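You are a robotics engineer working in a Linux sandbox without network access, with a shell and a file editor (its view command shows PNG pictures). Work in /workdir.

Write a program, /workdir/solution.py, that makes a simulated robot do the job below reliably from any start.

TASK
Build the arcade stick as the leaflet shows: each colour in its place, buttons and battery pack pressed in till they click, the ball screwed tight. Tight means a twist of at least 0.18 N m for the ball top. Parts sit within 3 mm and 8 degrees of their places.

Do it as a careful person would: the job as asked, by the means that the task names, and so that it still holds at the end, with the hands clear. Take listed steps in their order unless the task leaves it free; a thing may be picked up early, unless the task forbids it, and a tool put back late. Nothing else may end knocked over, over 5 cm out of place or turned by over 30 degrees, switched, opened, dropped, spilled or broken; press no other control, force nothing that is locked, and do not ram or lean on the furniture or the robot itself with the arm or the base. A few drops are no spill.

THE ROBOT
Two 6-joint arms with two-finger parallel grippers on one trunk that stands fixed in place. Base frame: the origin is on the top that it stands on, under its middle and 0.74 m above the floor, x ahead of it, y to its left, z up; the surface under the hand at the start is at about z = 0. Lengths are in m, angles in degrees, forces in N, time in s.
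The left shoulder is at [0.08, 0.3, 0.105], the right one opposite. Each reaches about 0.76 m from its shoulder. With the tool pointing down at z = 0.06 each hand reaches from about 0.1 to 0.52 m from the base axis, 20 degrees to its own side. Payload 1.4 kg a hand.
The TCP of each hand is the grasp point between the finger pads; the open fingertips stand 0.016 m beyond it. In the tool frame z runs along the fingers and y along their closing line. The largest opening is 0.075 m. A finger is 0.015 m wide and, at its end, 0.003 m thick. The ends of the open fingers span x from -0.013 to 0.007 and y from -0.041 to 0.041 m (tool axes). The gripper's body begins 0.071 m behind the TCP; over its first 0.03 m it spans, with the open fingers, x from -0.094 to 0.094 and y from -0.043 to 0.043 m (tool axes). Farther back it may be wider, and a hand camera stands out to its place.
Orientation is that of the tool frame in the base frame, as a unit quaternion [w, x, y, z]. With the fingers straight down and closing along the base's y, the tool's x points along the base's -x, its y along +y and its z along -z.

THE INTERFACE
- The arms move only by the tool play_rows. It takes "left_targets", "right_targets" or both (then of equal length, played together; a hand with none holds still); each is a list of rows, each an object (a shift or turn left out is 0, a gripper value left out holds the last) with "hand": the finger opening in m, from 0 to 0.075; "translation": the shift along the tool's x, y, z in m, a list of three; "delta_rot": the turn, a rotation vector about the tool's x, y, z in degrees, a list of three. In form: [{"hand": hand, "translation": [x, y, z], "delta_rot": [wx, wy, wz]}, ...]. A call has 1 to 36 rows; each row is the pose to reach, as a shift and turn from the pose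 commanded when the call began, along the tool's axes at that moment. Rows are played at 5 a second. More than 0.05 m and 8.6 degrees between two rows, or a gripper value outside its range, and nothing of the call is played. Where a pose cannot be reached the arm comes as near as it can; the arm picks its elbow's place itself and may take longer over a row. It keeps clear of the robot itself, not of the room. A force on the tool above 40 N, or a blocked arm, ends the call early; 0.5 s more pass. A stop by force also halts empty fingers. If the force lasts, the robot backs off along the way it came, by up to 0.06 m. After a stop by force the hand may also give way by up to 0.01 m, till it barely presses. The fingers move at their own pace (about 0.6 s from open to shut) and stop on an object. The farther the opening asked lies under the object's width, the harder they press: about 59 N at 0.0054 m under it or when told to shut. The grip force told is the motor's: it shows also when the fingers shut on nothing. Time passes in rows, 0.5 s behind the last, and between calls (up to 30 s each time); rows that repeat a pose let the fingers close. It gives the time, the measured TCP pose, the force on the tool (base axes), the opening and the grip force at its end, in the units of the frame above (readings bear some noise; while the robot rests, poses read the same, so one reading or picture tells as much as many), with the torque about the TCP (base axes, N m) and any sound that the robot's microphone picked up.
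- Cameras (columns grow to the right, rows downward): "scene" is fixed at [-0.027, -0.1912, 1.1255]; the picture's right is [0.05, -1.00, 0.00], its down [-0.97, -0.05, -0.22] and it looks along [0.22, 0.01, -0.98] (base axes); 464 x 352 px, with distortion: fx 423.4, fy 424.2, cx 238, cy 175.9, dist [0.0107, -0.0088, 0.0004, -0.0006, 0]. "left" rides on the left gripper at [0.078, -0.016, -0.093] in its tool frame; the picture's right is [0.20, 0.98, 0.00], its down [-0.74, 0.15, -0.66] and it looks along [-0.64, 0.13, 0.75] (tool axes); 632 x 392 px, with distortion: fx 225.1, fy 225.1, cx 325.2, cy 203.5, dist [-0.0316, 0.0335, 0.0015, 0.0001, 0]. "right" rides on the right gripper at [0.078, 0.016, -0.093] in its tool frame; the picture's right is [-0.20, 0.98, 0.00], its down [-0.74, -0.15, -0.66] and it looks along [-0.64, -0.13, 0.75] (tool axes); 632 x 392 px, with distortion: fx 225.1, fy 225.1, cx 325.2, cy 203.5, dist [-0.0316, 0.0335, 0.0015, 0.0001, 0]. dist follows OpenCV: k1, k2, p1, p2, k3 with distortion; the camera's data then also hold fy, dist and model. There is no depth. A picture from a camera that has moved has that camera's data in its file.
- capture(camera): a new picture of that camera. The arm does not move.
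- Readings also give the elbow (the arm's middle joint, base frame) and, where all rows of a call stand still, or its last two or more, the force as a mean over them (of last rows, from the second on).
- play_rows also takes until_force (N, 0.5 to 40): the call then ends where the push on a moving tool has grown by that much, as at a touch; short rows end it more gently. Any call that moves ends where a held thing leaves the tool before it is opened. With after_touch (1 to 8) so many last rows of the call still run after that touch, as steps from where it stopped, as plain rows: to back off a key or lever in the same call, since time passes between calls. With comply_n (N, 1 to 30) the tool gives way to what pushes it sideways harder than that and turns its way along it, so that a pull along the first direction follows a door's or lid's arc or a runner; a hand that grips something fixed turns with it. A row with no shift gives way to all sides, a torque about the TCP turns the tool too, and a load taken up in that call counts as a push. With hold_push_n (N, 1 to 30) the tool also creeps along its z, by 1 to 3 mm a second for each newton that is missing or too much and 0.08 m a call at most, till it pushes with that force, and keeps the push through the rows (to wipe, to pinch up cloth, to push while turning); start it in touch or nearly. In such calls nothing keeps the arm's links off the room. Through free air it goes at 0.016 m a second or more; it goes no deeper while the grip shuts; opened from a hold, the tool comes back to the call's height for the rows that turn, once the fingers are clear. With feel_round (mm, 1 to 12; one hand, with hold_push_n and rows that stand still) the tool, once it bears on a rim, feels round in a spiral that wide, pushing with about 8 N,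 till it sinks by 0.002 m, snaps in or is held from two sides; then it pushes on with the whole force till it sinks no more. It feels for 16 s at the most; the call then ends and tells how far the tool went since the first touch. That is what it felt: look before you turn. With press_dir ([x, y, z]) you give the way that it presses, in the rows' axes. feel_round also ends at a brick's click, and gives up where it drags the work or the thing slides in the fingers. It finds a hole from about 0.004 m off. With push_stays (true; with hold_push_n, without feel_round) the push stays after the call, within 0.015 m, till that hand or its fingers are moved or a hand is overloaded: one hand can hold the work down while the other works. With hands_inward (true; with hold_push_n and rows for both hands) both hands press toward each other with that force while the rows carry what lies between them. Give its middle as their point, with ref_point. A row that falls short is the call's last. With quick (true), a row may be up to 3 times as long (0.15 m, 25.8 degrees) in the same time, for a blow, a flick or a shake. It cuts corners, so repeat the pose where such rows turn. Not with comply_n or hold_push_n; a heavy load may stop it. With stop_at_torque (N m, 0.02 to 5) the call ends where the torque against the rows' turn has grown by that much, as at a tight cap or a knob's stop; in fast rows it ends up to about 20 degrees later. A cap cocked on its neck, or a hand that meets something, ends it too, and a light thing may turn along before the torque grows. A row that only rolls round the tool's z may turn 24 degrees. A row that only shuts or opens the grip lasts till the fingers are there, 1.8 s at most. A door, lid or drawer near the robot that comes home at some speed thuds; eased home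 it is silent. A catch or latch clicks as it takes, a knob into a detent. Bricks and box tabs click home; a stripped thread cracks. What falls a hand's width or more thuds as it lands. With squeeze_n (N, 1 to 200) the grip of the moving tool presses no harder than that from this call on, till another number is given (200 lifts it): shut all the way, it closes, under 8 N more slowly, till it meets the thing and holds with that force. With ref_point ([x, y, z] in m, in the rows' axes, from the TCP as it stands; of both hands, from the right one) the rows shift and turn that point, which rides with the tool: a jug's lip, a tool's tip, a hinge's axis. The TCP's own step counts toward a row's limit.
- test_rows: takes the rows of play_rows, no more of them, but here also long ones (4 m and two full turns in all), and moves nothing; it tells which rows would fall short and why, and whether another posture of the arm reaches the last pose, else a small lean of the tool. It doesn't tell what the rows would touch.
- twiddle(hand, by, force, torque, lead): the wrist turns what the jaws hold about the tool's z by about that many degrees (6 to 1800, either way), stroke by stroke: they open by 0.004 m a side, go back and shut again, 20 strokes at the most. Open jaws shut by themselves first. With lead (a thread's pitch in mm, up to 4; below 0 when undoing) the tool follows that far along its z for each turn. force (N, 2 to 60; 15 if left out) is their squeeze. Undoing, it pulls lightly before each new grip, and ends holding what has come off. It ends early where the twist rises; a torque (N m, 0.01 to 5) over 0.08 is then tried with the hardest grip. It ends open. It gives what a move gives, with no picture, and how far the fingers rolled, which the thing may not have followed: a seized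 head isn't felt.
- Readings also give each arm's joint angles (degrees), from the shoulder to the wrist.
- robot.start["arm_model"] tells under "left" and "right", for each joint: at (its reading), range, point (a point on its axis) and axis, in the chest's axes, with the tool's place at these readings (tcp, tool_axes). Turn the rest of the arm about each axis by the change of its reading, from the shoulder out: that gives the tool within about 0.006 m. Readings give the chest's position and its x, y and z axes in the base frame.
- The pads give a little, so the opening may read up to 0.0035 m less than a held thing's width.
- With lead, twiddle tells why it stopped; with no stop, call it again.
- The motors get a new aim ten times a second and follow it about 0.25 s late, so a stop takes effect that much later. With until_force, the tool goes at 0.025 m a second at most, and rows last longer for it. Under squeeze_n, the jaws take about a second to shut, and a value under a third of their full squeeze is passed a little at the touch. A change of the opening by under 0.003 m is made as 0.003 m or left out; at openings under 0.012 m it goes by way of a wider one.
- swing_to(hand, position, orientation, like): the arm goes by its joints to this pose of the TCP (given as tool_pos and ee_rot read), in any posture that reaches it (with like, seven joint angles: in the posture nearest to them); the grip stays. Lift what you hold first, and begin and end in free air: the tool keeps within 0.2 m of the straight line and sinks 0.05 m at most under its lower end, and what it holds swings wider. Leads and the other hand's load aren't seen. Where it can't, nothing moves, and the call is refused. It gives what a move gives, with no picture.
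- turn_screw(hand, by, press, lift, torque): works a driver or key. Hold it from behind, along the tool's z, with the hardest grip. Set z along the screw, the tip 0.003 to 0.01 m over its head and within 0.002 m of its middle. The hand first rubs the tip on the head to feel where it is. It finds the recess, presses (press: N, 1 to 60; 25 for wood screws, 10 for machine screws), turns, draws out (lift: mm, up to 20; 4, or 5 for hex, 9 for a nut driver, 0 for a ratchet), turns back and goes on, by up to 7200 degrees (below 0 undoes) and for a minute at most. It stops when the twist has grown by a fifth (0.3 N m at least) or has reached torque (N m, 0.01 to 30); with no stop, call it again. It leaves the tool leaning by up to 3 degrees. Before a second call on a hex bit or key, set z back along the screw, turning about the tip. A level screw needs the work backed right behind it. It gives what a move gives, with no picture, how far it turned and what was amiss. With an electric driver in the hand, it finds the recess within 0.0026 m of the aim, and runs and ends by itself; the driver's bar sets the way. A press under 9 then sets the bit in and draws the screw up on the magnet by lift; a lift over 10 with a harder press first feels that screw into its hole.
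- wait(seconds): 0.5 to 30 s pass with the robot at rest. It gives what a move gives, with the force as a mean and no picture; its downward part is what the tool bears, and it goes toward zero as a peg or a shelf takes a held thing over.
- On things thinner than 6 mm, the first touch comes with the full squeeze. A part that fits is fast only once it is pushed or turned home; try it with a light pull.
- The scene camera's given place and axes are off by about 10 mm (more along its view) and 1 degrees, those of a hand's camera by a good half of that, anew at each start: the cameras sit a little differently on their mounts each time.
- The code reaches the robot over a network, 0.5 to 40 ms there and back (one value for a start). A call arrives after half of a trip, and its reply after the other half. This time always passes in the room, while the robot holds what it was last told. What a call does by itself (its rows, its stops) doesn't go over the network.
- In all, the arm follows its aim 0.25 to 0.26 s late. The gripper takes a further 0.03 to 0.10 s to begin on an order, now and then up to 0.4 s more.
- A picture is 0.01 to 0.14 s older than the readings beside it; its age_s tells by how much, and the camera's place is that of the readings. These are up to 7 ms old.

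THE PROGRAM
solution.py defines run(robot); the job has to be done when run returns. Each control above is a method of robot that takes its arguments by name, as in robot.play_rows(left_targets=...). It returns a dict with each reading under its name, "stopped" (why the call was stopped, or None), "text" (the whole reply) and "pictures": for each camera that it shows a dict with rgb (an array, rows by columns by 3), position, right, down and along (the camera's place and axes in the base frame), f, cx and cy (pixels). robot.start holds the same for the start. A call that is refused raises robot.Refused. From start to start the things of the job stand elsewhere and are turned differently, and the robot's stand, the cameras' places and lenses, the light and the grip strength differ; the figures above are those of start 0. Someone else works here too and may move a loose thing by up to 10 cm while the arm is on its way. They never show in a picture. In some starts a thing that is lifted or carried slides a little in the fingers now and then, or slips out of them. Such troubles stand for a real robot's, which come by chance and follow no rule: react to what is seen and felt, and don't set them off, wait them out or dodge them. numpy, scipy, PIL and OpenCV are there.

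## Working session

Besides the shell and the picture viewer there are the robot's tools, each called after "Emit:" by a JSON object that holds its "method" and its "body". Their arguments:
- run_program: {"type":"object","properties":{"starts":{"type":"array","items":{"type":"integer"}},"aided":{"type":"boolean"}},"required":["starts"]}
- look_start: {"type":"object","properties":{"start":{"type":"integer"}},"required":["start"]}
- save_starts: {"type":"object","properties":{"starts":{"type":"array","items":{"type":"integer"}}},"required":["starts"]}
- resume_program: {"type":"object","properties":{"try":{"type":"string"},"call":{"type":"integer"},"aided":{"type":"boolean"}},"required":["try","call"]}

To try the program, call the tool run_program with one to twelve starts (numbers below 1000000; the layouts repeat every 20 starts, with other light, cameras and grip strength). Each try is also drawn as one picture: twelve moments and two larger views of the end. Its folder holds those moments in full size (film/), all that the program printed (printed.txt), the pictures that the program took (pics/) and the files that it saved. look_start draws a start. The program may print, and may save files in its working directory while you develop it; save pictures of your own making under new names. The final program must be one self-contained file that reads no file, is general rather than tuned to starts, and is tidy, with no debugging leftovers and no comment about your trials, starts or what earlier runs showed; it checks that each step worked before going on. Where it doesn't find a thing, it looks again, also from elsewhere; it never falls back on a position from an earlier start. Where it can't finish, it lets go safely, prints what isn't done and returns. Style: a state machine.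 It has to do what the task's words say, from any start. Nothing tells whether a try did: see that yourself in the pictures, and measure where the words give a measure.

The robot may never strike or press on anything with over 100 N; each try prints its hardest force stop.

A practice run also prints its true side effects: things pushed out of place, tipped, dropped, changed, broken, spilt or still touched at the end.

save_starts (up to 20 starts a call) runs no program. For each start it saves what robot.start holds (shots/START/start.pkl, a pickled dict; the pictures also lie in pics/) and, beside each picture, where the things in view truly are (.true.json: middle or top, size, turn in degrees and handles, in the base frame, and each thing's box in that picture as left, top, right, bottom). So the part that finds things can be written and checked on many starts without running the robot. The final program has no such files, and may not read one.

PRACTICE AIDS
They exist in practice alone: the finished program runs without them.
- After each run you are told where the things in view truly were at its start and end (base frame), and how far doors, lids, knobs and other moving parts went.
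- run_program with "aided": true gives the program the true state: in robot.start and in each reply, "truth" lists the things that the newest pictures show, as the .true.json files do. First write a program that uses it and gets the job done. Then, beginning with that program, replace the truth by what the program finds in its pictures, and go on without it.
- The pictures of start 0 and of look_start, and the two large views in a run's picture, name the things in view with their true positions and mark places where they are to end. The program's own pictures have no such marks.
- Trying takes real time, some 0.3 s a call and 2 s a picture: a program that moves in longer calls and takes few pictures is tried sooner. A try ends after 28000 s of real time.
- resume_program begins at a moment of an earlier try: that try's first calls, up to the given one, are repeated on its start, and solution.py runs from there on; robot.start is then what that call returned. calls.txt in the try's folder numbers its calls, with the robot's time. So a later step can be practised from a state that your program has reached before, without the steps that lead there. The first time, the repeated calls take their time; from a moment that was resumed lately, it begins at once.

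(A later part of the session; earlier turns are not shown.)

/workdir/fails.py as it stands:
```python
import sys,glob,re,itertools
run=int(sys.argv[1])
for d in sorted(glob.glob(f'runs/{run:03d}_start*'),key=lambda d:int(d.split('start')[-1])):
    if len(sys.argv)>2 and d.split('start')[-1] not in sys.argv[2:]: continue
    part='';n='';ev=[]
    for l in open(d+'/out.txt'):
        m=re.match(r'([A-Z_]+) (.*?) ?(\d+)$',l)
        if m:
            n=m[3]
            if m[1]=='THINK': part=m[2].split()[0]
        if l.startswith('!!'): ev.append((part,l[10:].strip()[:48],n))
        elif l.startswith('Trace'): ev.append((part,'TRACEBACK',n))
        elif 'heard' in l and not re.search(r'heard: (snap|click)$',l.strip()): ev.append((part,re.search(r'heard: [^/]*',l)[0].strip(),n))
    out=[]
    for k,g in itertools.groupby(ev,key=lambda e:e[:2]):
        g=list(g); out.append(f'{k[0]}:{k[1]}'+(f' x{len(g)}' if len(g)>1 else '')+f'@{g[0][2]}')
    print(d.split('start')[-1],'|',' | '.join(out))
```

Emit:
{"method": "run_program", "body": {"starts": [42,51], "aided": true}}

```text
start 42: the program ran to its end; ended at 349 s after 224 calls; force stops 0; side effects: none; picture: runs/019_start42/film.png
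truly, at the start (base frame, m): arcade stick case middle [0.282, -0.144, 0.044], turned -94.0 degrees; dust cover middle [0.34, 0.085, 0.004], turned -63.0 degrees; lever sleeve middle [0.31, 0.139, 0.011], turned -61.0 degrees; red arcade button middle [0.249, -0.337, 0.014], turned -99.0 degrees; yellow arcade button middle [0.153, 0.148, 0.014], turned -60.0 degrees; green arcade button middle [0.256, -0.414, 0.014], turned -107.0 degrees; blue arcade button middle [0.099, 0.008, 0.014], turned -97.0 degrees; orange arcade button middle [0.111, -0.417, 0.014], turned -110.0 degrees; white arcade button middle [0.238, 0.136, 0.014], turned -126.0 degrees; purple arcade button middle [0.254, 0.059, 0.014], turned -92.0 degrees; small black button middle [0.393, -0.345, 0.014], turned -69.0 degrees; small black button middle [0.313, -0.451, 0.014], turned -83.0 degrees; battery pack middle [0.384, -0.421, 0.016], turned -83.0 degrees; ball top middle [0.425, 0.126, 0.016], turned -100.0 degrees; folded white t-shirt middle [0.294, 0.32, 0.031], turned -89.0 degrees; folded yellow t-shirt middle [0.286, 0.312, 0.01], turned -91.0 degrees
truly, at the end (base frame, m): arcade stick case middle [0.282, -0.144, 0.044], turned -94.0 degrees; dust cover middle [0.34, 0.085, 0.004], turned -63.0 degrees; lever sleeve middle [0.31, 0.139, 0.011], turned -61.0 degrees; red arcade button middle [0.249, -0.337, 0.014], turned -99.0 degrees; yellow arcade button middle [0.153, 0.148, 0.014], turned -60.0 degrees; green arcade button middle [0.256, -0.414, 0.014], turned -107.0 degrees; blue arcade button middle [0.099, 0.008, 0.014], turned -97.0 degrees; orange arcade button middle [0.241, -0.129, 0.046], turned 75.0 degrees; white arcade button middle [0.238, 0.136, 0.014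], turned -126.0 degrees; purple arcade button middle [0.255, 0.062, 0.014], turned -98.0 degrees; pink arcade button middle [0.237, -0.261, 0.046], turned -25.0 degrees; small black button middle [0.393, -0.345, 0.014], turned -69.0 degrees; small black button middle [0.313, -0.451, 0.014], turned -83.0 degrees; battery pack middle [0.384, -0.421, 0.016], turned -83.0 degrees; ball top middle [0.425, 0.126, 0.016], turned -100.0 degrees; leaflet middle [0.555, -0.179, 0.133], turned -98.0 degrees
The arcade stick is built.
END calls 224 pics 43 real 287 sim 348.6

start 51: the program ran to its end; ended at 493 s after 249 calls; force stops 0; side effects: none; picture: runs/019_start51/film.png
truly, at the start (base frame, m): arcade stick case middle [0.256, -0.024, 0.044], turned -79.0 degrees; dust cover middle [0.336, 0.194, 0.004], turned -85.0 degrees; lever sleeve middle [0.368, 0.258, 0.011], turned -101.0 degrees; red arcade button middle [0.243, -0.233, 0.014], turned -101.0 degrees; yellow arcade button middle [0.182, 0.238, 0.014], turned -111.0 degrees; green arcade button middle [0.265, -0.302, 0.014], turned -68.0 degrees; blue arcade button middle [0.204, 0.182, 0.014], turned -86.0 degrees; orange arcade button middle [0.156, -0.331, 0.014], turned -72.0 degrees; white arcade button middle [0.262, 0.263, 0.014], turned -79.0 degrees; purple arcade button middle [0.263, 0.189, 0.014], turned -85.0 degrees; pink arcade button middle [0.101, -0.126, 0.014], turned -113.0 degrees; small black button middle [0.301, -0.227, 0.014], turned -58.0 degrees; small black button middle [0.32, -0.314, 0.014], turned -92.0 degrees; battery pack middle [0.385, -0.285, 0.016], turned -73.0 degrees; ball top middle [0.417, 0.198, 0.016], turned -115.0 degrees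; folded white t-shirt middle [0.294, 0.42, 0.031], turned -89.0 degrees
truly, at the end (base frame, m): arcade stick case middle [0.256, -0.024, 0.044], turned -79.0 degrees; dust cover middle [0.336, 0.194, 0.004], turned -85.0 degrees; lever sleeve middle [0.368, 0.258, 0.011], turned -101.0 degrees; red arcade button middle [0.243, -0.233, 0.014], turned -101.0 degrees; yellow arcade button middle [0.276, -0.053, 0.047], turned -131.0 degrees; green arcade button middle [0.265, -0.304, 0.014], turned -69.0 degrees; blue arcade button middle [0.204, 0.182, 0.014], turned -86.0 degrees; orange arcade button middle [0.156, -0.331, 0.014], turned -72.0 degrees; white arcade button middle [0.262, 0.263, 0.014], turned -79.0 degrees; purple arcade button middle [0.263, 0.189, 0.014], turned -85.0 degrees; pink arcade button middle [0.101, -0.126, 0.014], turned -113.0 degrees; small black button middle [0.301, -0.227, 0.014], turned -58.0 degrees; small black button middle [0.32, -0.314, 0.014], turned -92.0 degrees; battery pack middle [0.385, -0.285, 0.016], turned -73.0 degrees; ball top middle [0.417, 0.198, 0.016], turned -115.0 degrees
Not done: orange button
END calls 249 pics 56 real 397 sim 493.1
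```

```bash
cd /workdir && cat > plans.sh <<'E'
#!/bin/bash
r=$(printf %03d $1); python fails.py $1; for d in runs/${r}_start*; do echo == $d; grep -E "^THINK|plan|leant|hardest|table" $d/out.txt | cut -c1-150 | paste -sd' ' | sed 's/THINK/\n/g' | tr -s ' '; done
E
chmod +x plans.sh; ./plans.sh 19
```

```text
42 | orange:no way to take it@71 | orange:not made out x2@88 | orange:gone from under the hand@112 | orange:no way to take it@115 | pink:set down for a new grasp@179
51 | orange:a row fell short@166 | orange:no way to take it@171 | orange:a row fell short@181 | orange:no way to take it@186 | orange:a row fell short@196 | orange:no way to take it x2@201 | orange:a row fell short@217 | orange:no way to take it x2@222 | orange:a row fell short@235 | orange:no way to take it x2@240
== runs/019_start42

 orange button 71 
 orange button 83 plan right True tilt 30 lean 0 cost 98.1 yaw -10 [-39. 9. 135. 63. 104. -27.] [ 56.32 -424.7 ] 
 orange button 91 
 orange button 94 plan right True tilt 30 lean 0 cost 96.1 yaw -10 [-39. 9. 134. 63. 104. -27.] [ 57.16 -424.78] 
 orange button 102 
 orange button 105 plan right True tilt 30 lean 0 cost 108.1 yaw -10 [-39. 9. 135. 63. 104. -27.] [ 56.85 -424.7 ] 
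 orange button 115 
 orange button 120 plan right True tilt 30 lean 0 cost 119.7 yaw -10 [-39. 9. 135. 63. 104. -27.] [ 56.54 -424.75] table 4.8 push 17.6 
 pink button 160 plan right False tilt 31 lean 10 cost 79.1 yaw 10 [-18. 7. 139. 66. 96. -30.] [ 73.82 -368.32] table 4.1 push 15.7 
 pink button 187 plan right True tilt 0 lean 0 cost 0.8 yaw 50 [75. 37. 81. 63. 89. 25.] [97.2 71.46] table 7.6 push 9.6
== runs/019_start51

 yellow button 85 plan left True tilt 0 lean 0 cost 9.9 yaw 10 [ 18. -21. 147. 51. 87. 31.] [176.42 242.11] table 1.4 push 15.6 
 orange button 122 
 orange button 158 plan right False tilt 31 lean 10 cost 93.7 yaw 30 [ 3. 6. 138. 63. 96. -27.] [ 145.54 -328.54] 
 orange button 171 
 orange button 174 plan right False tilt 31 lean 10 cost 91.8 yaw 30 [ 3. 6. 138. 63. 96. -27.] [ 145.82 -327.85] 
 orange button 186 
 orange button 189 plan right False tilt 31 lean 10 cost 99.0 yaw 30 [ 3. 6. 138. 63. 96. -27.] [ 145.91 -327.86] 
 orange button 201 
 orange button 204 
 orange button 210 plan right False tilt 31 lean 10 cost 98.7 yaw 30 [ 3. 6. 138. 63. 96. -27.] [ 146.41 -327.68] 
 orange button 222 
 orange button 225 
 orange button 228 plan right False tilt 31 lean 10 cost 115.8 yaw 30 [ 3. 6. 138. 63. 96. -27.] [ 145.95 -328.18] 
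 orange button 240 
 orange button 243
```

```bash
cd /workdir && ls && wc -l src/*.py && cat mk.sh && cat src/dev.py && cat src/x7.py
```

```text
S.py
ba1.pkl
ba1.py
ba2.py
base.py
cal.pkl
case.pkl
casefits.pkl
chk.py
cs.py
cv.py
dims.py
dl.py
ds.py
e.py
e1.py
e2.py
e3.py
e4.py
ed.py
ev.py
fails.py
fr.py
fric.py
heat.py
held.pkl
heldset.py
hv.py
ins.py
lay.py
mk.sh
pics
pics.py
plans.sh
runs
sc.py
seg.sh
selfc.pkl
selfc.py
selfc2.py
selfc3.py
selfc4.py
selfc5.py
selfx.pkl
shots
show.py
side.py
solution.py
src
start0
t.py
table.pkl
tset.py
tune.py
tune1.txt
tune2.txt
v
vis0.py
wall.py
    49 src/dev.py
   130 src/s1.py
   177 src/s2.py
   460 src/s3.py
   258 src/s4.py
    88 src/s5.py
   191 src/s6.py
   125 src/s7.py
   453 src/s8.py
    30 src/x1.py
    16 src/x2.py
    75 src/x3.py
    16 src/x4.py
     8 src/x5.py
    21 src/x6.py
    12 src/x7.py
  2109 total
#!/bin/bash
# usage: mk.sh [extra files...]  -> S.py (library) and solution.py (with harness)
cd /workdir; cat src/s[0-9].py > S.py; [ -f src/tmp.py ] && cat src/tmp.py >> S.py
cat S.py "$@" src/dev.py > solution.py; python -c "import solution"

def mm(x): return np.asarray(x)*([1e3,1e3,1e3,1,1,1] if len(x)==6 else 1e3)
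# ================= development harness
import pickle, sys, time, traceback
np.set_printoptions(suppress=True, linewidth=220, precision=2)
LOG=[]
class Proxy:
    def __init__(s,r): s._r=r; s.start=r.start; s.Refused=r.Refused; s.truth=r.start.get('truth'); s.last=r.start; s.n=0; s.npic=0; s.alltruth={}; s.note_truth(r.start)
    def note_truth(s,r):
        for t in r.get('truth') or []: s.alltruth.setdefault(t['name'],[]); s.alltruth[t['name']]=[x for x in s.alltruth[t['name']] if t['name']=='small black button' and np.hypot(x['centre'][0]-t['centre'][0],x['centre'][1]-t['centre'][1])>.01]+[t]
    def __getattr__(s,k):
        f=getattr(s._r,k)
        def call(**kw):
            r=f(**kw); s.n+=1
            e={a:b for a,b in r.items() if a!='pictures'}
            if r.get('pictures'):
                e['pictures']={c:{a:b for a,b in p.items() if a!='rgb'} for c,p in r['pictures'].items()}
                if k=='capture': s.npic+=1; s.note_truth(r); s.truth=r.get('truth')
            if 'time_s' in r and 'left_opening' in r: s.last=r
            extra=[l for l in r.get('text','').split('\n') if not l.startswith(('left_','right_','chest','time_s')) and 'joints allow' not in l and not l.startswith('stops so far') and 'every row is in reach' not in l]
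            if extra and k not in('capture','test_rows'): print('   [%d %s]'%(s.n,k),' / '.join(extra)[:420])
            LOG.append(dict(call=k,kw={a:b for a,b in kw.items() if not a.endswith('_targets')},r=e,n=s.n)); return r
        return call
_look=Arm.look
def look(self):
    v=_look(self); v.index=self.robot.npic
    LOG.append(dict(call='look',h=self.name,q=self.q.copy(),aim=self.aim.copy(),opening=self.opening,pose=v.pose.copy(),mount=self.mount.copy(),wood=v.wood,index=v.index,truth=self.robot.truth,who=sys._getframe(1).f_code.co_name,n=self.robot.n)); return v
Arm.look=look
_follow=Arm.follow
def follow(self,path,hand=None,**kw):
    q0,a0=self.q.copy(),self.aim.copy()
    try: return _follow(self,path,hand,**kw)
    finally: LOG.append(dict(call='follow',h=self.name,q0=q0,a0=a0,goal=path[-1],q=self.q.copy(),aim=self.aim.copy(),rows=len(path),who=sys._getframe(2).f_code.co_name,n=self.robot.n))
Arm.follow=follow
def mm_(x): return np.asarray(x)*([1e3,1e3,1e3,1,1,1] if len(x)==6 else 1e3)
def tr(robot,*names): return [(t['name'][:5],t['centre'],t['yaw'],t['tilt']) for t in robot.last.get('truth') or [] if t['name'] in names]
_pinit=Planner.__init__
def pinit(self,bench,part,thing=None):
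    _pinit(self,bench,part,thing)
    if thing is not None: LOG.append(dict(call='snap',n=bench.robot.n,part=part.name,place=thing.pose,heights=bench.room.heights.astype(np.float16),case=bench.case,things=[(t.kind.width,t.kind.height,t.colour,t.pose,t is thing) for t in bench.things],placed=[p.placed for p in bench.parts],arms=[(a.base,a.offsets,a.mount,a.elbow_room,a.calibrated) for a in bench.arms]))
Planner.__init__=pinit
_run=globals().get('experiment') or run
def run(robot):
    so=sys.stdout; sys.stdout=open('out.txt','w',buffering=1); t=time.time(); p=Proxy(robot); LOG.append(dict(call='start',truth=p.truth))
    try: _run(p)
    except Exception: traceback.print_exc(file=sys.stdout)
    finally:
        print('END calls',p.n,'pics',p.npic,'real',round(time.time()-t),'sim',p.last['time_s']); sys.stdout.close(); sys.stdout=so; pickle.dump(LOG,open('log.pkl','wb'))
        print(''.join(open('out.txt').readlines()[-2:])[-200:])

def experiment(robot):
    """only the parts near a foot"""
    job=Job(robot); choose=job.choose
    def only():
        if not getattr(job,'sifted',0):
            job.sifted=1
            for p in job.bench.parts:
                t=job.bench.find(p,.8)
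                if t is not None and min(apart(t.pose,a.base@foot(a.side)) for a in job.bench.arms)>.165 or (t is None and p.kind is not BIG_BUTTON): p.done=True
        return choose()
    job.choose=only; job.run()
```

```bash
cd /workdir && cat src/s1.py src/s2.py
```

```text
"""Builds the arcade stick: buttons, battery pack, dust cover, sleeve and ball top.

Lengths are in metres, angles in degrees, poses are 4 x 4 matrices in the base frame.
"""
import collections
import functools
import itertools
from dataclasses import dataclass, field

import cv2
import numpy as np
from scipy import ndimage
from scipy.optimize import least_squares
from scipy.spatial import ConvexHull
from scipy.spatial.transform import Rotation

MM = 0.001


# ---------------------------------------------------------------- geometry

def shift(x=0.0, y=0.0, z=0.0):
    pose = np.eye(4)
    pose[:3, 3] = x, y, z
    return pose


def turn(axis, degrees):
    i, j = {"x": (1, 2), "y": (2, 0), "z": (0, 1)}[axis]
    pose = np.eye(4)
    pose[i, i] = pose[j, j] = np.cos(np.radians(degrees))
    pose[j, i] = np.sin(np.radians(degrees))
    pose[i, j] = -pose[j, i]
    return pose


def inv(pose):
    return np.linalg.inv(pose)


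def carry(pose, points):
    return points @ pose[:3, :3].T + pose[:3, 3]


def from_step(step):
    """Pose from a shift and a rotation vector."""
    pose = shift(*step[:3])
    pose[:3, :3] = cv2.Rodrigues(np.radians(np.asarray(step[3:], float)))[0]
    return pose


def to_step(pose):
    return np.r_[pose[:3, 3], Rotation.from_matrix(pose[:3, :3]).as_rotvec(degrees=True)]


def yaw_of(pose):
    return np.degrees(np.arctan2(pose[1, 0], pose[0, 0]))


def tilt_of(pose):
    return np.degrees(np.arccos(np.clip(pose[2, 2], -1, 1)))


def level(pose, height):
    """A pose stood upright at a height."""
    return shift(*pose[:2, 3], height) @ turn("z", yaw_of(pose))


def wrap(degrees, period=360):
    return (degrees + period / 2) % period - period / 2


def apart(a, b):
    """Level distance between two poses."""
    return np.hypot(*(a[:2, 3] - b[:2, 3]))


DOWN = turn("y", 180)
SIDES = {"left": -1, "right": 1}
UPPER_ARM, FOREARM, WRIST, ELBOW_CRANK = 0.264, 0.2523, 0.074, 13.77
FLANGE_TO_TCP = shift(0.044, 0, 0.1663)
JOINT_LOW = np.array([-148, -88, 20, -87, 2, -117])
JOINT_HIGH = np.array([173, 118, 175, 87, 178, 117])


def foot(side):
    return shift(0.06, -0.3 * side, 0.105)


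def links(side, q):
    """Frames of the shoulder, the elbow, the two wrist joints and the TCP."""
    shoulder = foot(side) @ turn("z", side * q[0]) @ shift(0.02) @ turn("y", q[1])
    elbow = shoulder @ shift(z=UPPER_ARM) @ turn("y", q[2] - ELBOW_CRANK)
    wrist = elbow @ shift(z=FOREARM) @ turn("y", q[3] + ELBOW_CRANK)
    flange = wrist @ shift(z=WRIST) @ turn("x", side * (q[4] - 90)) @ turn("z", side * q[5])
    return shoulder, elbow, wrist, flange, flange @ FLANGE_TO_TCP


def forward(side, q):
    return links(side, q)[-1]


def stance_of(side, tool):
    """A TCP pose as the flange's place, its pitch, and its lean and roll in the wrist."""
    flange = tool @ inv(FLANGE_TO_TCP)
    x, y = flange[:2, 3] - foot(side)[:2, 3]
    m = turn("z", -np.degrees(np.arctan2(y, x))) @ flange
    angles = np.degrees([np.arctan2(m[0, 2], m[2, 2]) % (2 * np.pi), -np.arcsin(m[1, 2]), np.arctan2(m[1, 0], m[1, 1])])
    return np.r_[flange[:3, 3], angles]


def joints_at(side, stance):
    """Joint angles for a stance; beyond its reach the elbow comes out past its range."""
    x, y, z = stance[:3] - foot(side)[:3, 3]
    pitch, lean, roll = stance[3:]
    out, up = np.hypot(x, y) - 0.02 - WRIST * np.sin(np.radians(pitch)), z - WRIST * np.cos(np.radians(pitch))
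    bend = np.arccos(np.clip((out ** 2 + up ** 2 - UPPER_ARM ** 2 - FOREARM ** 2) / (2 * UPPER_ARM * FOREARM), -1, 1))
    lift = np.degrees(np.arctan2(out, up) - np.arctan2(FOREARM * np.sin(bend), UPPER_ARM + FOREARM * np.cos(bend)))
    elbow = np.degrees(bend) + ELBOW_CRANK
    return np.array([side * np.degrees(np.arctan2(y, x)), lift, elbow, pitch - lift - elbow, 90 + side * lean, side * roll])


def inverse(side, tool):
    return joints_at(side, stance_of(side, tool))


def joint_room(q):
    """Degrees left to the nearest end of a joint's range."""
    return min((q - JOINT_LOW).min(), (JOINT_HIGH - q).min())


# ---------------------------------------------------------------- the kit and the gripper

def lathe(*profile, sides=40):
    """Corners of a convex turned body, from (radius, height) pairs in mm."""
    angle = np.linspace(0, 2 * np.pi, sides, endpoint=False)
    return np.vstack([np.c_[r * np.cos(angle), r * np.sin(angle), np.full(sides, z)] for r, z in profile]) * MM


def slab(length, width, corner, *heights):
    """Corners of a box with rounded upright edges, from sizes in mm."""
    rim = lathe((corner, 0), sides=24) @ turn("z", 7.5)[:3, :3].T
    rim[:, :2] += np.sign(rim[:, :2]) * (np.array([length, width]) / 2 - corner) * MM
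    return np.vstack([rim + [0, 0, z * MM] for z in heights])


@dataclass(frozen=True, eq=False)
class Kind:
    """Shape of a part and how to hold it; its frame is at the middle of its underside."""
    pieces: tuple       # convex pieces
    width: float        # between the jaws
    waist: float        # height at which the pads bear on it
    tips: float         # height of the fingertips on it
    sunk: float = 0.0   # depth of its underside below the panel when it is home
    creases: tuple = ()   # rings along which its surface bends or ends

    @property
    def height(self):
        return max(piece[:, 2].max() for piece in self.pieces)

    @property
    def radius(self):
        return max(np.hypot(piece[:, 0], piece[:, 1]).max() for piece in self.pieces)

    def faces(self):
        return [np.unique(ConvexHull(piece).equations.round(6), axis=0) for piece in self.pieces]

    def hides(self, points, eye):
        """Which points on its surface the part hides from an eye."""
        hidden = np.zeros(len(points), bool)
        for faces in self.faces:
            slopes = (eye - points) @ faces[:, :3].T + 1e-12
            crossings = -(points @ faces[:, :3].T + faces[:, 3] + 0.25 * MM) / slopes
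            hidden |= np.where(slopes < 0, crossings, 0).max(1) < np.where(slopes > 0, crossings, np.inf).min(1)
        return hidden

    def grasp(self, tilt=0, lean=0):
        """Pose of the tool in the part's frame; it closes along the part's y, tilts about it and leans about its x."""
        tool = shift(z=self.waist) @ turn("x", lean) @ turn("y", tilt) @ DOWN @ shift(x=MM)
        slant = self.width / 2 * abs(tool[2, 1])
        return tool @ shift(z=(max(self.tips - slant, slant) - tip_height(tool)) / tool[2, 2])

    def turned(self, pose):
        """The poses in which the part looks the same."""
        return [pose @ turn("z", yaw) for yaw in range(0, 360, 180 if self is PACK else 10)]


def button(r):
    pieces = (lathe((r - 4.4, 0), (r - 2.6, 2.3), (r - 2.6, 15)),
              lathe((r - 1.7, 14.5), (r, 16), (r, 17), (r - 1.2, 18.8)),
              lathe((r - 4.7, 18), (r - 4.7, 26), (0.7 * (r - 4.7), 27.6), (0.3 * (r - 4.7), 28.5)))
    return Kind(pieces, 2 * r * MM, 17 * MM, 10 * MM, 14.8 * MM, (lathe((r - 4.7, 26)), lathe((r - 1.2, 18.8)), lathe((r - 4.4, 0))))


def ring(r, height, bevel, waist, tips, sunk):
    creases = [lathe(corner) for corner in ((5, 0), (5, height), (r - 0.2, 0.7), (r - 0.2, height - 0.7))]
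    body = lathe((r - bevel, 0), (r, bevel), (r, height - bevel), (r - bevel, height))
    return Kind((body,), 2 * r * MM, waist * MM, tips * MM, sunk * MM, tuple(creases))


BIG_BUTTON, SMALL_BUTTON = button(17), button(14)
COVER, SLEEVE = ring(18, 8, 0.3, 5, 1, 0), ring(8.6, 22, 0.7, 12, 5, -8)
PACK = Kind((np.vstack([slab(52.5, 28.5, 4, 0), slab(54.5, 30.5, 4, 2, 20)]), np.vstack([slab(62, 36, 4, 19.5, 29.3), slab(58.5, 32.5, 4, 32)])),
            36 * MM, 25 * MM, 16 * MM, 20 * MM, (slab(58.5, 32.5, 4, 32), slab(62, 36, 4, 29.3), slab(52.5, 28.5, 4, 0)))
BALL = Kind((lathe(*[(17.2 * np.cos(a), 13.5 + 17.2 * np.sin(a)) for a in np.radians(np.arange(-50, 90, 10))]),),
            35 * MM, 13.5 * MM, 4 * MM, -35 * MM)

# The case's frame is at the middle of its panel, x to the player's right.
PANEL_HEIGHT, PANEL_THICKNESS = 46 * MM, 3 * MM
PANEL = slab(300, 180, 14, 0)
CASE_BODY = slab(304, 184, 14, 0, -PANEL_HEIGHT / MM)
SHAFT = (-95, -22)
SHAFT_LENGTH = 42 * MM
SHAFT_BODY = lathe((4.5, 0), (4.5, SHAFT_LENGTH / MM), sides=16) + np.r_[SHAFT, 0] * MM

# The leaflet's steps: name, kind, colour and place on the panel in mm.
LEAFLET = (
    ("red button", BIG_BUTTON, "red", (-12, 4)),
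    ("yellow button", BIG_BUTTON, "yellow", (32, 14)),
    ("green button", BIG_BUTTON, "green", (76, 14)),
    ("blue button", BIG_BUTTON, "blue", (120, 8)),
    ("orange button", BIG_BUTTON, "orange", (-12, -42)),
    ("white button", BIG_BUTTON, "white", (32, -32)),
    ("purple button", BIG_BUTTON, "purple", (76, -32)),
    ("pink button", BIG_BUTTON, "pink", (120, -38)),
    ("battery pack", PACK, "teal", (-75, 56)),
    ("select button", SMALL_BUTTON, "black", (62, 63)),
    ("start button", SMALL_BUTTON, "black", (108, 63)),
    ("dust cover", COVER, "white", SHAFT),
    ("sleeve", SLEEVE, "grey", SHAFT),
    ("ball top", BALL, "red", SHAFT),
)
HOLES = {BIG_BUTTON: lathe((15, 0), sides=24), SMALL_BUTTON: lathe((12, 0), sides=20), PACK: slab(57, 31, 0.5, 0)}


class Part:
    """One of the kit's parts and where it belongs."""

    def __init__(self, name, kind, colour, place):
        self.name, self.kind, self.colour = name, kind, colour
        self.home = shift(place[0] * MM, place[1] * MM, -kind.sunk)
        self.entry = self.home @ shift(z=kind.sunk + (0 if kind in HOLES else SHAFT_LENGTH))
        self.placed = self.done = False   # in its place; and pressed or screwed home as well
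        self.failures = 0
        self.shunned = []                 # poses of the tool at which something went wrong with it


# Depths below the panel or the shaft's top at which a part that is being lowered is checked; at the last it is let go.
STAGES = {BIG_BUTTON: (8,), SMALL_BUTTON: (8,), PACK: (7, 13), COVER: (7, 18, 38), SLEEVE: (7, 18, 31), BALL: (7,)}

# One finger in the tool frame, y counted from its pad.
TIP = 16 * MM
FINGER = np.array([[7, 0, 16], [7, 2.35, 16], [7.75, 6.92, -11.5], [8.36, 18.4, -40],
                   [-5.15, -0.1, 16], [-41.3, 1.6, -25], [-5.15, 2.35, 16]]) * MM
FINGER_ROOT = np.array([[8, 0, -11.5], [8, 7, -11.5], [-29, 0, -11.5], [-29, 7, -11.5],
                        [10, -1, -58], [10, 26, -48], [10, 26, -58], [-75, 0, -62], [-75, 26, -62]]) * MM
PALM = np.array(list(itertools.product((-94, -8), (-58, 58), (-62, -130)))) * MM
CAMERA = np.array(list(itertools.product((55, 100), (-42, 42), (-78, -130)))) * MM
FOOT_PLATE, FOOT_SWEEP = slab(72, 200, 4, 0), lathe((70, 0))
WRIST_MOTOR = np.array(list(itertools.product((-115, -80, -45), (-38, 0, 38), (WRIST / MM + 35,)))) * MM


def tip_height(tool):
    """Height of the lowest corner of the fingertips."""
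    return carry(tool, FINGER[[0, 4]])[:, 2].min()


def with_tips_at(tool, height):
    return shift(z=height - tip_height(tool)) @ tool


@functools.lru_cache
def hand_points(opening):
    """Points on the underside of the hand, in the tool frame."""
    points = []
    for z, back, thick in ((16, -13, 3), (2, -20, 5), (-12, -32, 7), (-26, -45, 13), (-40, -60, 19), (-50, -75, 26)):
        across = np.linspace(back, 8, 2 + (8 - back) // 18)
        points += itertools.product(across, [sign * (opening / MM / 2 + y) for sign in (-1, 1) for y in (0, thick)], [z])
    points += itertools.product(np.linspace(-96, -8, 5), np.linspace(-52, 52, 5), [-62])
    points += itertools.product(np.linspace(30, 98, 4), np.linspace(-32, 32, 3), [-71])
    return np.array(points) * MM


@functools.lru_cache
def hand_balls(side, opening):
    """Balls that fill the gripper and its camera: middles in the tool frame, and radii."""
    pad = opening / MM / 2
    half = ((-1, pad, 10, 7), (2, pad + 7, -25, 8), (0, pad + 12, -47, 12), (-30, pad + 8, -25, 8), (-50, pad + 9, -44, 12),
            (-4, 37, -64, 16), (-39, 35, -69, 18), (-76, 30, -65, 22))
    camera = [(40, 6 * side, -100, 8), (82, 19 * side, -94, 16), (81, 19 * side, -116, 21)]
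    return np.array([(x, sign * y, z, r) for x, y, z, r in half for sign in (-1, 1)] + camera) * MM


def fingers(opening):
    """Convex pieces of both fingers in the tool frame."""
    point = np.vstack([FINGER[[0, 1, 4, 6]], FINGER_ROOT[:4]])
    return [(piece + [0, opening / 2, 0]) * [1, sign, 1] for piece in (point, FINGER_ROOT) for sign in (-1, 1)]


def camera_mount(side):
    """Nominal pose of a hand's camera in its tool frame."""
    axes = np.array([[-0.2 * side, 0.98, 0], [-0.7395, -0.151 * side, -0.656], [-0.643, -0.1325 * side, 0.754]])
    pose = shift(0.0776, 0.016 * side, -0.0938)
    pose[:3, :3] = Rotation.from_matrix(axes.T).as_matrix()
    return pose
```

```bash
cd /workdir && cat src/s4.py src/s5.py
```

```text
# ---------------------------------------------------------------- the arms

PLAY = np.array([0.18, 0.6, 0.5, 0.48, 0.34, 0.3])   # how far friction makes each joint trail its aim
READY = np.array([0, -10, 108, 80, 90, 0.0])
FOLDED = np.array([0, -45, 108, 77, 90, 0.0])
RAISED = np.array([0, -20, 50, 40, 90, 0.0])
TRAVEL_HEIGHT = 0.145 + FLANGE_TO_TCP[2, 3]          # of the flange: what the hand holds clears the shaft
WIDE_OPEN = 75 * MM


class Interrupted(Exception):
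    """The robot ended a move early."""


class Arm:
    """One arm. Its joint readings plus the calibrated offsets give the true pose of the tool."""

    def __init__(self, robot, name):
        self.robot, self.name, self.side = robot, name, SIDES[name]
        self.mount = self.sighted_mount = camera_mount(self.side)
        self.base, self.offsets = np.eye(4), np.zeros(6)
        self.wood = self.lens = None
        self.calibrated = self.heard_snap = False
        self.elbow_room = 0.06      # how far the elbow may swing out sideways
        self.read(robot.start)
        self.aim, self.heading = self.q, np.zeros(6)

    def read(self, reply):
        pose = shift(*reply[self.name + "_tool_pos"])
        pose[:3, :3] = Rotation.from_quat(np.roll(reply[self.name + "_ee_rot"], -1)).as_matrix()
        self.q, self.opening = inverse(self.side, pose), reply[self.name + "_opening"]
        self.push, self.twist = reply[self.name + "_ft_force"][2], reply[self.name + "_wrist_torque"][2]
        self.heard_snap |= "snap" in reply["text"].partition("heard")[2]
        return reply

    def tool_at(self, q):
        return self.base @ forward(self.side, q + self.offsets)

    def joints_for(self, tool):
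        return inverse(self.side, inv(self.base) @ tool) - self.offsets

    def calibrate(self, sightings):
        """Fits the arm's errors to pairs of joint readings and true camera poses; returns the worst miss."""
        def misses(x):
            skew = from_step(np.r_[0, 0, 0, x[9:]]) @ self.sighted_mount
            return np.array([to_step(inv(camera) @ shift(*x[:3]) @ forward(self.side, q + x[3:9]) @ skew) for q, camera in sightings])

        usual = np.array([0.025, 0.025, 0.008, 1.5, 1, 1, 3, 2, 3, 0.5, 0.5, 0.3])
        x = usual * least_squares(lambda z: np.r_[(misses(z * usual) / ([MM] * 3 + [0.25] * 3)).ravel(), z], np.zeros(12), loss="soft_l1", f_scale=2).x
        worst = np.linalg.norm(misses(x)[:, :3], axis=1).max()
        self.base, self.offsets, self.mount = shift(*x[:3]), x[3:9], from_step(np.r_[0, 0, 0, x[9:]]) @ self.sighted_mount
        return worst

    @property
    def tool(self):
        return self.tool_at(self.q)

    def rows(self, path, **extra):
        back = inv(forward(self.side, self.aim))
        steps = [to_step(back @ forward(self.side, q)) for q in path]
        for before, step in zip(steps, steps[1:]):
            if np.linalg.norm(step[3:] - before[3:]) > 180:
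                step[3:] *= 1 - 360 / np.linalg.norm(step[3:])
        return {self.name + "_targets": [dict(translation=step[:3].tolist(), delta_rot=step[3:].tolist(), **extra) for step in steps]}

    def anchor(self):
        """Sets the aim to where the arm is, after a call that has moved the aim by itself."""
        pose = forward(self.side, self.q)
        self.aim, self.heading = self.q, np.zeros(6)
        try:
            self.read(self.robot.swing_to(hand=self.name, position=pose[:3, 3].tolist(), like=np.insert(self.q, 2, 0).tolist(),
                                          orientation=np.roll(Rotation.from_matrix(pose[:3, :3]).as_quat(), 1).tolist()))
        except self.robot.Refused:
            pass

    def play(self, aims, hand=None, **options):
        """Plays joint aims."""
        spaced = []
        for before, aim in zip([self.aim] + aims, aims):
            step = to_step(inv(forward(self.side, before)) @ forward(self.side, aim))
            count = 1 + int(max(np.linalg.norm(step[:3]) / 0.042, np.linalg.norm(step[3:]) / 7.5))
            spaced += list(np.linspace(before, aim, count + 1)[1:])
        for chunk in np.array_split(np.array(spaced), 1 + (len(spaced) - 1) // 36):
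            rows = self.rows(chunk) if hand is None else self.rows(chunk, hand=float(hand))
            reply = self.read(self.robot.play_rows(**rows, **options))
            self.aim = chunk[-1]
            if reply["stopped"] or "short by" in reply["text"]:
                self.anchor()
                raise Interrupted(reply["stopped"] or "a row fell short")

    def follow(self, path, hand=None, **options):
        """Goes through joint readings, each joint's aim leading by what friction holds it back."""
        slack = PLAY * np.where(self.heading == 0, 1, 2.5)
        lead, last, aims = np.clip(self.aim - self.q, -slack, slack), self.q, []
        for q in path:
            moving = np.abs(q - last) > np.where((q - last) * self.heading > 0, 0.03, 0.09)
            way = np.where(moving, np.sign(q - last), self.heading)
            lead = np.where(moving & ((way != self.heading) | (lead * way < 0.4 * PLAY)), way * PLAY, lead)
            last, self.heading = np.where(moving, q, last), way
            aims.append(np.clip(last + lead, JOINT_LOW, JOINT_HIGH))
        self.play(aims + aims[-1:], hand, **options)

    def line(self, tool, pace=0.012):
        """Joint readings along the straight way to a pose."""
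        start = self.tool
        step = to_step(inv(start) @ tool)
        count = 1 + int(max(np.linalg.norm(step[:3]) / pace, np.linalg.norm(step[3:]) / 4))
        return [self.joints_for(start @ from_step(step * (i + 1) / count)) for i in range(count)]

    def glide(self, tool, pace=0.012):
        self.follow(self.line(tool, pace))

    def settle(self, tool, within=0.8 * MM, tries=7):
        """Goes to a pose in free air and corrects what friction leaves."""
        for attempt in range(tries):
            error = self.tool[:3, 3] - tool[:3, 3]
            if np.hypot(*error[:2]) < within and abs(error[2]) < 1.3 * within and np.linalg.norm(to_step(inv(tool) @ self.tool)[3:]) < 1.2:
                return
            if attempt == 3 and np.linalg.norm(error) > 2.5 * MM:
                self.anchor()
            self.glide(tool)

    def touch(self, tool, beyond=8 * MM, pace=0.004):
        """Lowers the hand to a pose and aims past it, so that it rests lightly on what it meets."""
        self.glide(shift(z=-beyond) @ tool, pace)
        self.heading = np.zeros(6)

    def feel(self, tool, height, pace=0.004):
        """Lowers the hand till it rests on something, expected with the fingertips at a height; returns their height."""
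        for _ in range(3):
            self.touch(with_tips_at(tool, height), pace=pace)
            if tip_height(self.tool) > height - 4 * MM:
                break
            height = tip_height(self.tool)
        return tip_height(self.tool)

    def force(self, motion):
        """Moves the aim of a hand that bears on something, by a motion in the base frame."""
        self.heading = np.zeros(6)
        start = self.tool_at(self.aim)
        step = to_step(inv(start) @ motion @ start)
        self.play([self.joints_for(start @ from_step(step * share)) for share in (0.33, 0.67, 1, 1)])

    def rub(self, radius, bearing):
        """Takes the aim of a hand that rests on something to and fro, in three directions from a bearing."""
        middle = self.tool_at(self.aim)
        points = [turn("z", bearing + angle) @ shift(radius * share) for angle in (0, 60, 120) for share in (0.5, 1, 1, 0.5, 0, -0.5, -1, -1, -0.5, 0)]
        self.play([self.joints_for(shift(*point[:3, 3]) @ middle) for point in points] + [self.aim] * 2)

    def relax(self):
        """Takes the push off the hand without moving it."""
        self.heading = np.zeros(6)
        self.play([self.q] * 2)

    def rise(self, height):
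        """Lifts the hand straight up, leaning it where the wrist's range ends."""
        start = self.tool
        self.follow([self.eased(shift(z=z) @ start) for z in np.linspace(0, height, 2 + int(height / 0.012))[1:]])

    def eased(self, tool):
        return self.eased_at(stance_of(self.side, inv(self.base) @ tool))

    def eased_at(self, stance):
        """Joint readings for a stance, the hand pitched forward as far as the wrist's range demands."""
        for pitch in range(40):
            q = joints_at(self.side, stance - [0, 0, 0, pitch, 0, 0]) - self.offsets
            if q[3] < JOINT_HIGH[3] - 2 and q[2] > JOINT_LOW[2] + 8:
                break
        return q

    def grip(self, opening, **options):
        self.play([self.aim] * 2, opening, **options)

    def way_to(self, q, via=None):
        """Joint readings for a trip: up, across round the arm's own foot and the mast, and down."""
        first, last = (stance_of(self.side, forward(self.side, end + self.offsets)) for end in (self.q, q))
        tops = [np.r_[end[:2], max(end[2], TRAVEL_HEIGHT - self.base[2, 3]), min(end[3], 180), end[4:]] for end in (first, last)]
        if via is not None:
            tops[1:1] = [np.r_[via, top[2:]] for top in tops]
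        stops, path = [first] + tops + [last], []
        for a, b in zip(stops, stops[1:]):
            length = max(np.linalg.norm(b[:3] - a[:3]) / 0.026, np.abs(b[3:] - a[3:]).max() / 5)
            for share in (1 - np.cos(np.linspace(0, np.pi, 3 + int(length))[1:])) / 2 if length > 0.05 else ():
                stance = a + share * (b - a)
                for centre, berth in ((foot(self.side)[:2, 3], 0.2), (np.zeros(2), 0.17)):
                    ends = [min(berth, np.linalg.norm(end[:2] - centre)) for end in (a, b)]
                    away = stance[:2] - centre
                    stance[:2] = centre + away * max(1, (ends[0] + share * (ends[1] - ends[0])) / np.linalg.norm(away))
                path.append(self.eased_at(stance))
        return path + [q]

    def allows(self, q):
        """Whether joint readings are in range, keep the elbow from swinging out sideways and the arm off the mast."""
        _, elbow, _, flange, _ = links(self.side, q)
        start = foot(self.side)[:2, 3]
        way = flange[:2, 3] - start
        mast = np.linalg.norm(start + way * np.clip(-(start @ way) / (way @ way), 0, 1))
        return joint_room(q) > 0 and mast > 0.075 and (q[0] < 0 or self.side * (start[1] - elbow[1, 3]) < self.elbow_room)

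    def crowding(self, q, opening):
        """A cost for bringing the hand near the feet, or near the arm's own shoulder and upper arm."""
        balls, gap = hand_balls(self.side, round(opening, 3)), np.inf
        for angles in (q, q + self.offsets):
            shoulder, *_, tool = links(self.side, angles)
            boxes = [(foot(side), (0, 0, -73), (20, 86, 14), 22) for side in SIDES.values()]
            boxes += [(shoulder, (0, 0, 0), (0, 0, 0), 44), (shoulder, (0, 0, 130), (15, 15, 130), 15), (foot(-self.side), (0, 0, 0), (0, 0, 300), 65)]
            for frame, middle, half, rounding in boxes:
                beyond = np.abs(carry(inv(frame) @ tool, balls[:, :3]) / MM - middle) - half
                gap = min(gap, (np.linalg.norm(np.maximum(beyond, 0), axis=1) - rounding - balls[:, 3] / MM).min())
        return np.interp(gap, (-40, 3, 10, 20, 50), (1000, 120, 36, 6, 0))

    def passes(self, path, strict=True):
        """Whether the robot finds a path in reach and clear of itself."""
        if strict and not all(self.allows(q) for q in path):
            return False
        path = path[::-1][::1 + len(path) // 30][::-1]
        try:
            return "fall short" not in self.robot.test_rows(**self.rows(path))["text"]
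        except self.robot.Refused:
            return False

    def body(self):
        """Convex pieces round the links and the gripper."""
        frames = self.base @ np.array(links(self.side, self.q + self.offsets))
        cube = np.array(list(itertools.product((-0.045, 0.045), repeat=3)))
        joints = [foot(self.side) @ shift(z=-0.06)] + list(frames[:-1])
        pieces = [np.vstack([carry(a, cube), carry(b, cube)]) for a, b in zip(joints, joints[1:])]
        return pieces + [carry(frames[-1], piece) for piece in fingers(self.opening) + [PALM, CAMERA]]

    def fold(self, q):
        if np.abs(self.q - q).max() > 3:
            self.follow(list(np.linspace(self.q, q, 9)[1:]))

    def underside(self, q, opening):
        """Points on the lower faces of the hand and of the wrist's motor at joint readings."""
        _, _, wrist, _, tool = links(self.side, q + self.offsets)
        return np.vstack([carry(self.base @ tool, hand_points(round(opening, 3))), carry(self.base @ wrist, WRIST_MOTOR)])

    def find_camera(self):
        """Finds where the camera sits on the hand from the look of the fingers; returns whether they were made out."""
        views = []
        for opening in (75, 55, 35, 15):
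            self.grip(opening * MM)
            views.append((self.look(), self.opening))
        fit = fit_mount(self.side, views)
        self.mount = self.sighted_mount = inv(fit.pose)
        self.lens = views[-1][0]
        hand = self.lens.covered([carry(fit.pose, piece) for piece in fingers(self.opening) + [PALM]])
        self.lens.hidden = cv2.dilate(np.pad(hand[1:-1, 1:-1], 1, constant_values=1), disc(20))
        return fit.share > 0.7

    def look(self):
        view = View(self.robot.capture(camera=self.name)["pictures"][self.name], self.wood)
        view.pose = self.tool @ self.mount
        view.hidden = view.covered([carry(inv(self.mount), piece) for piece in fingers(self.opening) + [PALM]], 2)
        return view


# ---------------------------------------------------------------- the room

class Room:
    """A map of the table: for each cell, a height above which it has been seen to be free."""
    CELL, CORNER, SHAPE, TALL = 0.005, np.array([-0.2, -0.95]), (190, 380), 0.4

    def __init__(self):
        self.cells = np.moveaxis(np.indices(self.SHAPE), 0, 2) * self.CELL + self.CORNER
        self.heights = np.full(self.SHAPE, self.TALL, np.float32)

    def level(self, height):
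        return np.dstack([self.cells, np.full(self.SHAPE, height)]).astype(np.float32)

    def carve(self, view, free, farthest, lowest=0.0):
        """Lowers the map to the rays of the pixels that are marked as free."""
        free = cv2.erode(free.astype(np.uint8), disc(1))
        for height in np.arange(lowest, 0.17, 0.02):
            points = carry(inv(view.pose).astype(np.float32), self.level(height))
            near = (points[..., 2] > 0.03) & (np.linalg.norm(points, axis=2) < farthest) & (self.heights > height)
            self.heights[near] = np.where(sample(free, view.pixels(points[near]), 0), height, self.heights[near])

    def breadth(self, side):
        """How far the bare table has been seen to reach to a side."""
        return np.percentile(-side * self.cells[self.heights == 0][:, 1], 99.5)

    def tops(self):
        """The heights, with what stands free far ahead taken to lean back, as the leaflet does."""
        tall = cv2.morphologyEx((self.heights > 0.17).astype(np.uint8), cv2.MORPH_CLOSE, disc(2))
        table = self.heights == 0
        between = np.maximum.accumulate(table, 1) & np.maximum.accumulate(table[:, ::-1], 1)[:, ::-1]
        leaning = (tall > 0) & between & (self.cells[..., 0] > 0.3)
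        slope = np.minimum(0.02 + 2 * self.CELL * np.cumsum(leaning, 0), 0.28)
        return np.where(leaning, slope, self.heights).astype(np.float32)

    def stamp(self, heights, corners, height):
        """Sets the cells under a convex thing to its height."""
        hull = cv2.convexHull(((corners[:, :2] - self.CORNER) / self.CELL)[:, ::-1].astype(np.float32))
        cv2.fillConvexPoly(heights, np.round(hull * 16).astype(np.int32), float(height), shift=4)

    def at(self, heights, points):
        return sample(heights, ((points[..., :2] - self.CORNER) / self.CELL)[..., ::-1], self.TALL)


def find_case(view, room):
    """Rough pose of the case in the scene camera's view: a dark panel with wood round it."""
    dark = (view.rgb[..., 1] < 0.75) & (view.rgb[..., 2] > 1.3 * view.rgb[..., 1])
    evidence = np.where(view.colours["wood"], -1, np.where(dark, 1, -0.5)) * (view.hidden == 0)
    plan = sample(evidence.astype(np.float32), view.project(room.level(PANEL_HEIGHT)), 0)
    offsets = (np.moveaxis(np.indices((81, 81)), 0, 2) - 40) * room.CELL
    best = (-np.inf, None)
    for yaw in range(-180, 0, 3):
        beyond = (np.abs(offsets @ turn("z", yaw)[:2, :2]) - PANEL[:, :2].max(0)).max(2)
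        score = cv2.filter2D(plan, -1, (beyond < 0).astype(np.float32) - ((beyond >= 0) & (beyond < 0.025)))
        score[(room.cells[..., 0] < 0.12) | (room.cells[..., 0] > 0.5)] = -np.inf
        cell = np.unravel_index(score.argmax(), score.shape)
        if score[cell] > best[0]:
            best = score[cell], shift(*room.cells[cell], PANEL_HEIGHT) @ turn("z", yaw)
    return best[1]


class Clearance:
    """Tells how badly points of an arm crowd what stands on the table."""
    RINGS = ((-9, 3000), (-5, 1500), (-2, 1000), (1, 1000), (2, 200), (4, 30), (7, 4))   # cells of margin and their weight

    def __init__(self, room, heights):
        self.room, self.heights = room, heights
        self.walls = [(side, room.breadth(side)) for side in SIDES.values()]
        self.maps = [((cv2.dilate if cells > 0 else cv2.erode)(heights, disc(abs(cells))), weight) for cells, weight in self.RINGS]

    def free(self, points, radius):
        """Whether the table is bare within a radius of each point."""
        return self.room.at(cv2.dilate(self.heights, disc(round(radius / Room.CELL))), points) < 0.002

    def cost(self, points):
        """A cost for each set of points; above 1 they come within a centimetre of something."""
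        points = np.asarray(points)
        total = sum(6000 * np.maximum(0, (-side * points[..., 1]).max(1) + 0.01 - breadth) for side, breadth in self.walls)
        for heights, weight in self.maps:
            tops = self.room.at(heights, points)
            depths = np.where(tops > 0.002, np.clip(tops + 0.004 - points[..., 2], 0, 0.012), 0)
            total += weight * (depths.max(1) + 0.1 * depths.sum(1))
        return total


    def of_arm(self, arm, path, opening):
        """The worst cost along a path of joint readings, the arm's own body included."""
        return self.cost([arm.underside(q, opening) for q in path]).max() + max(arm.crowding(q, opening) for q in path)
```

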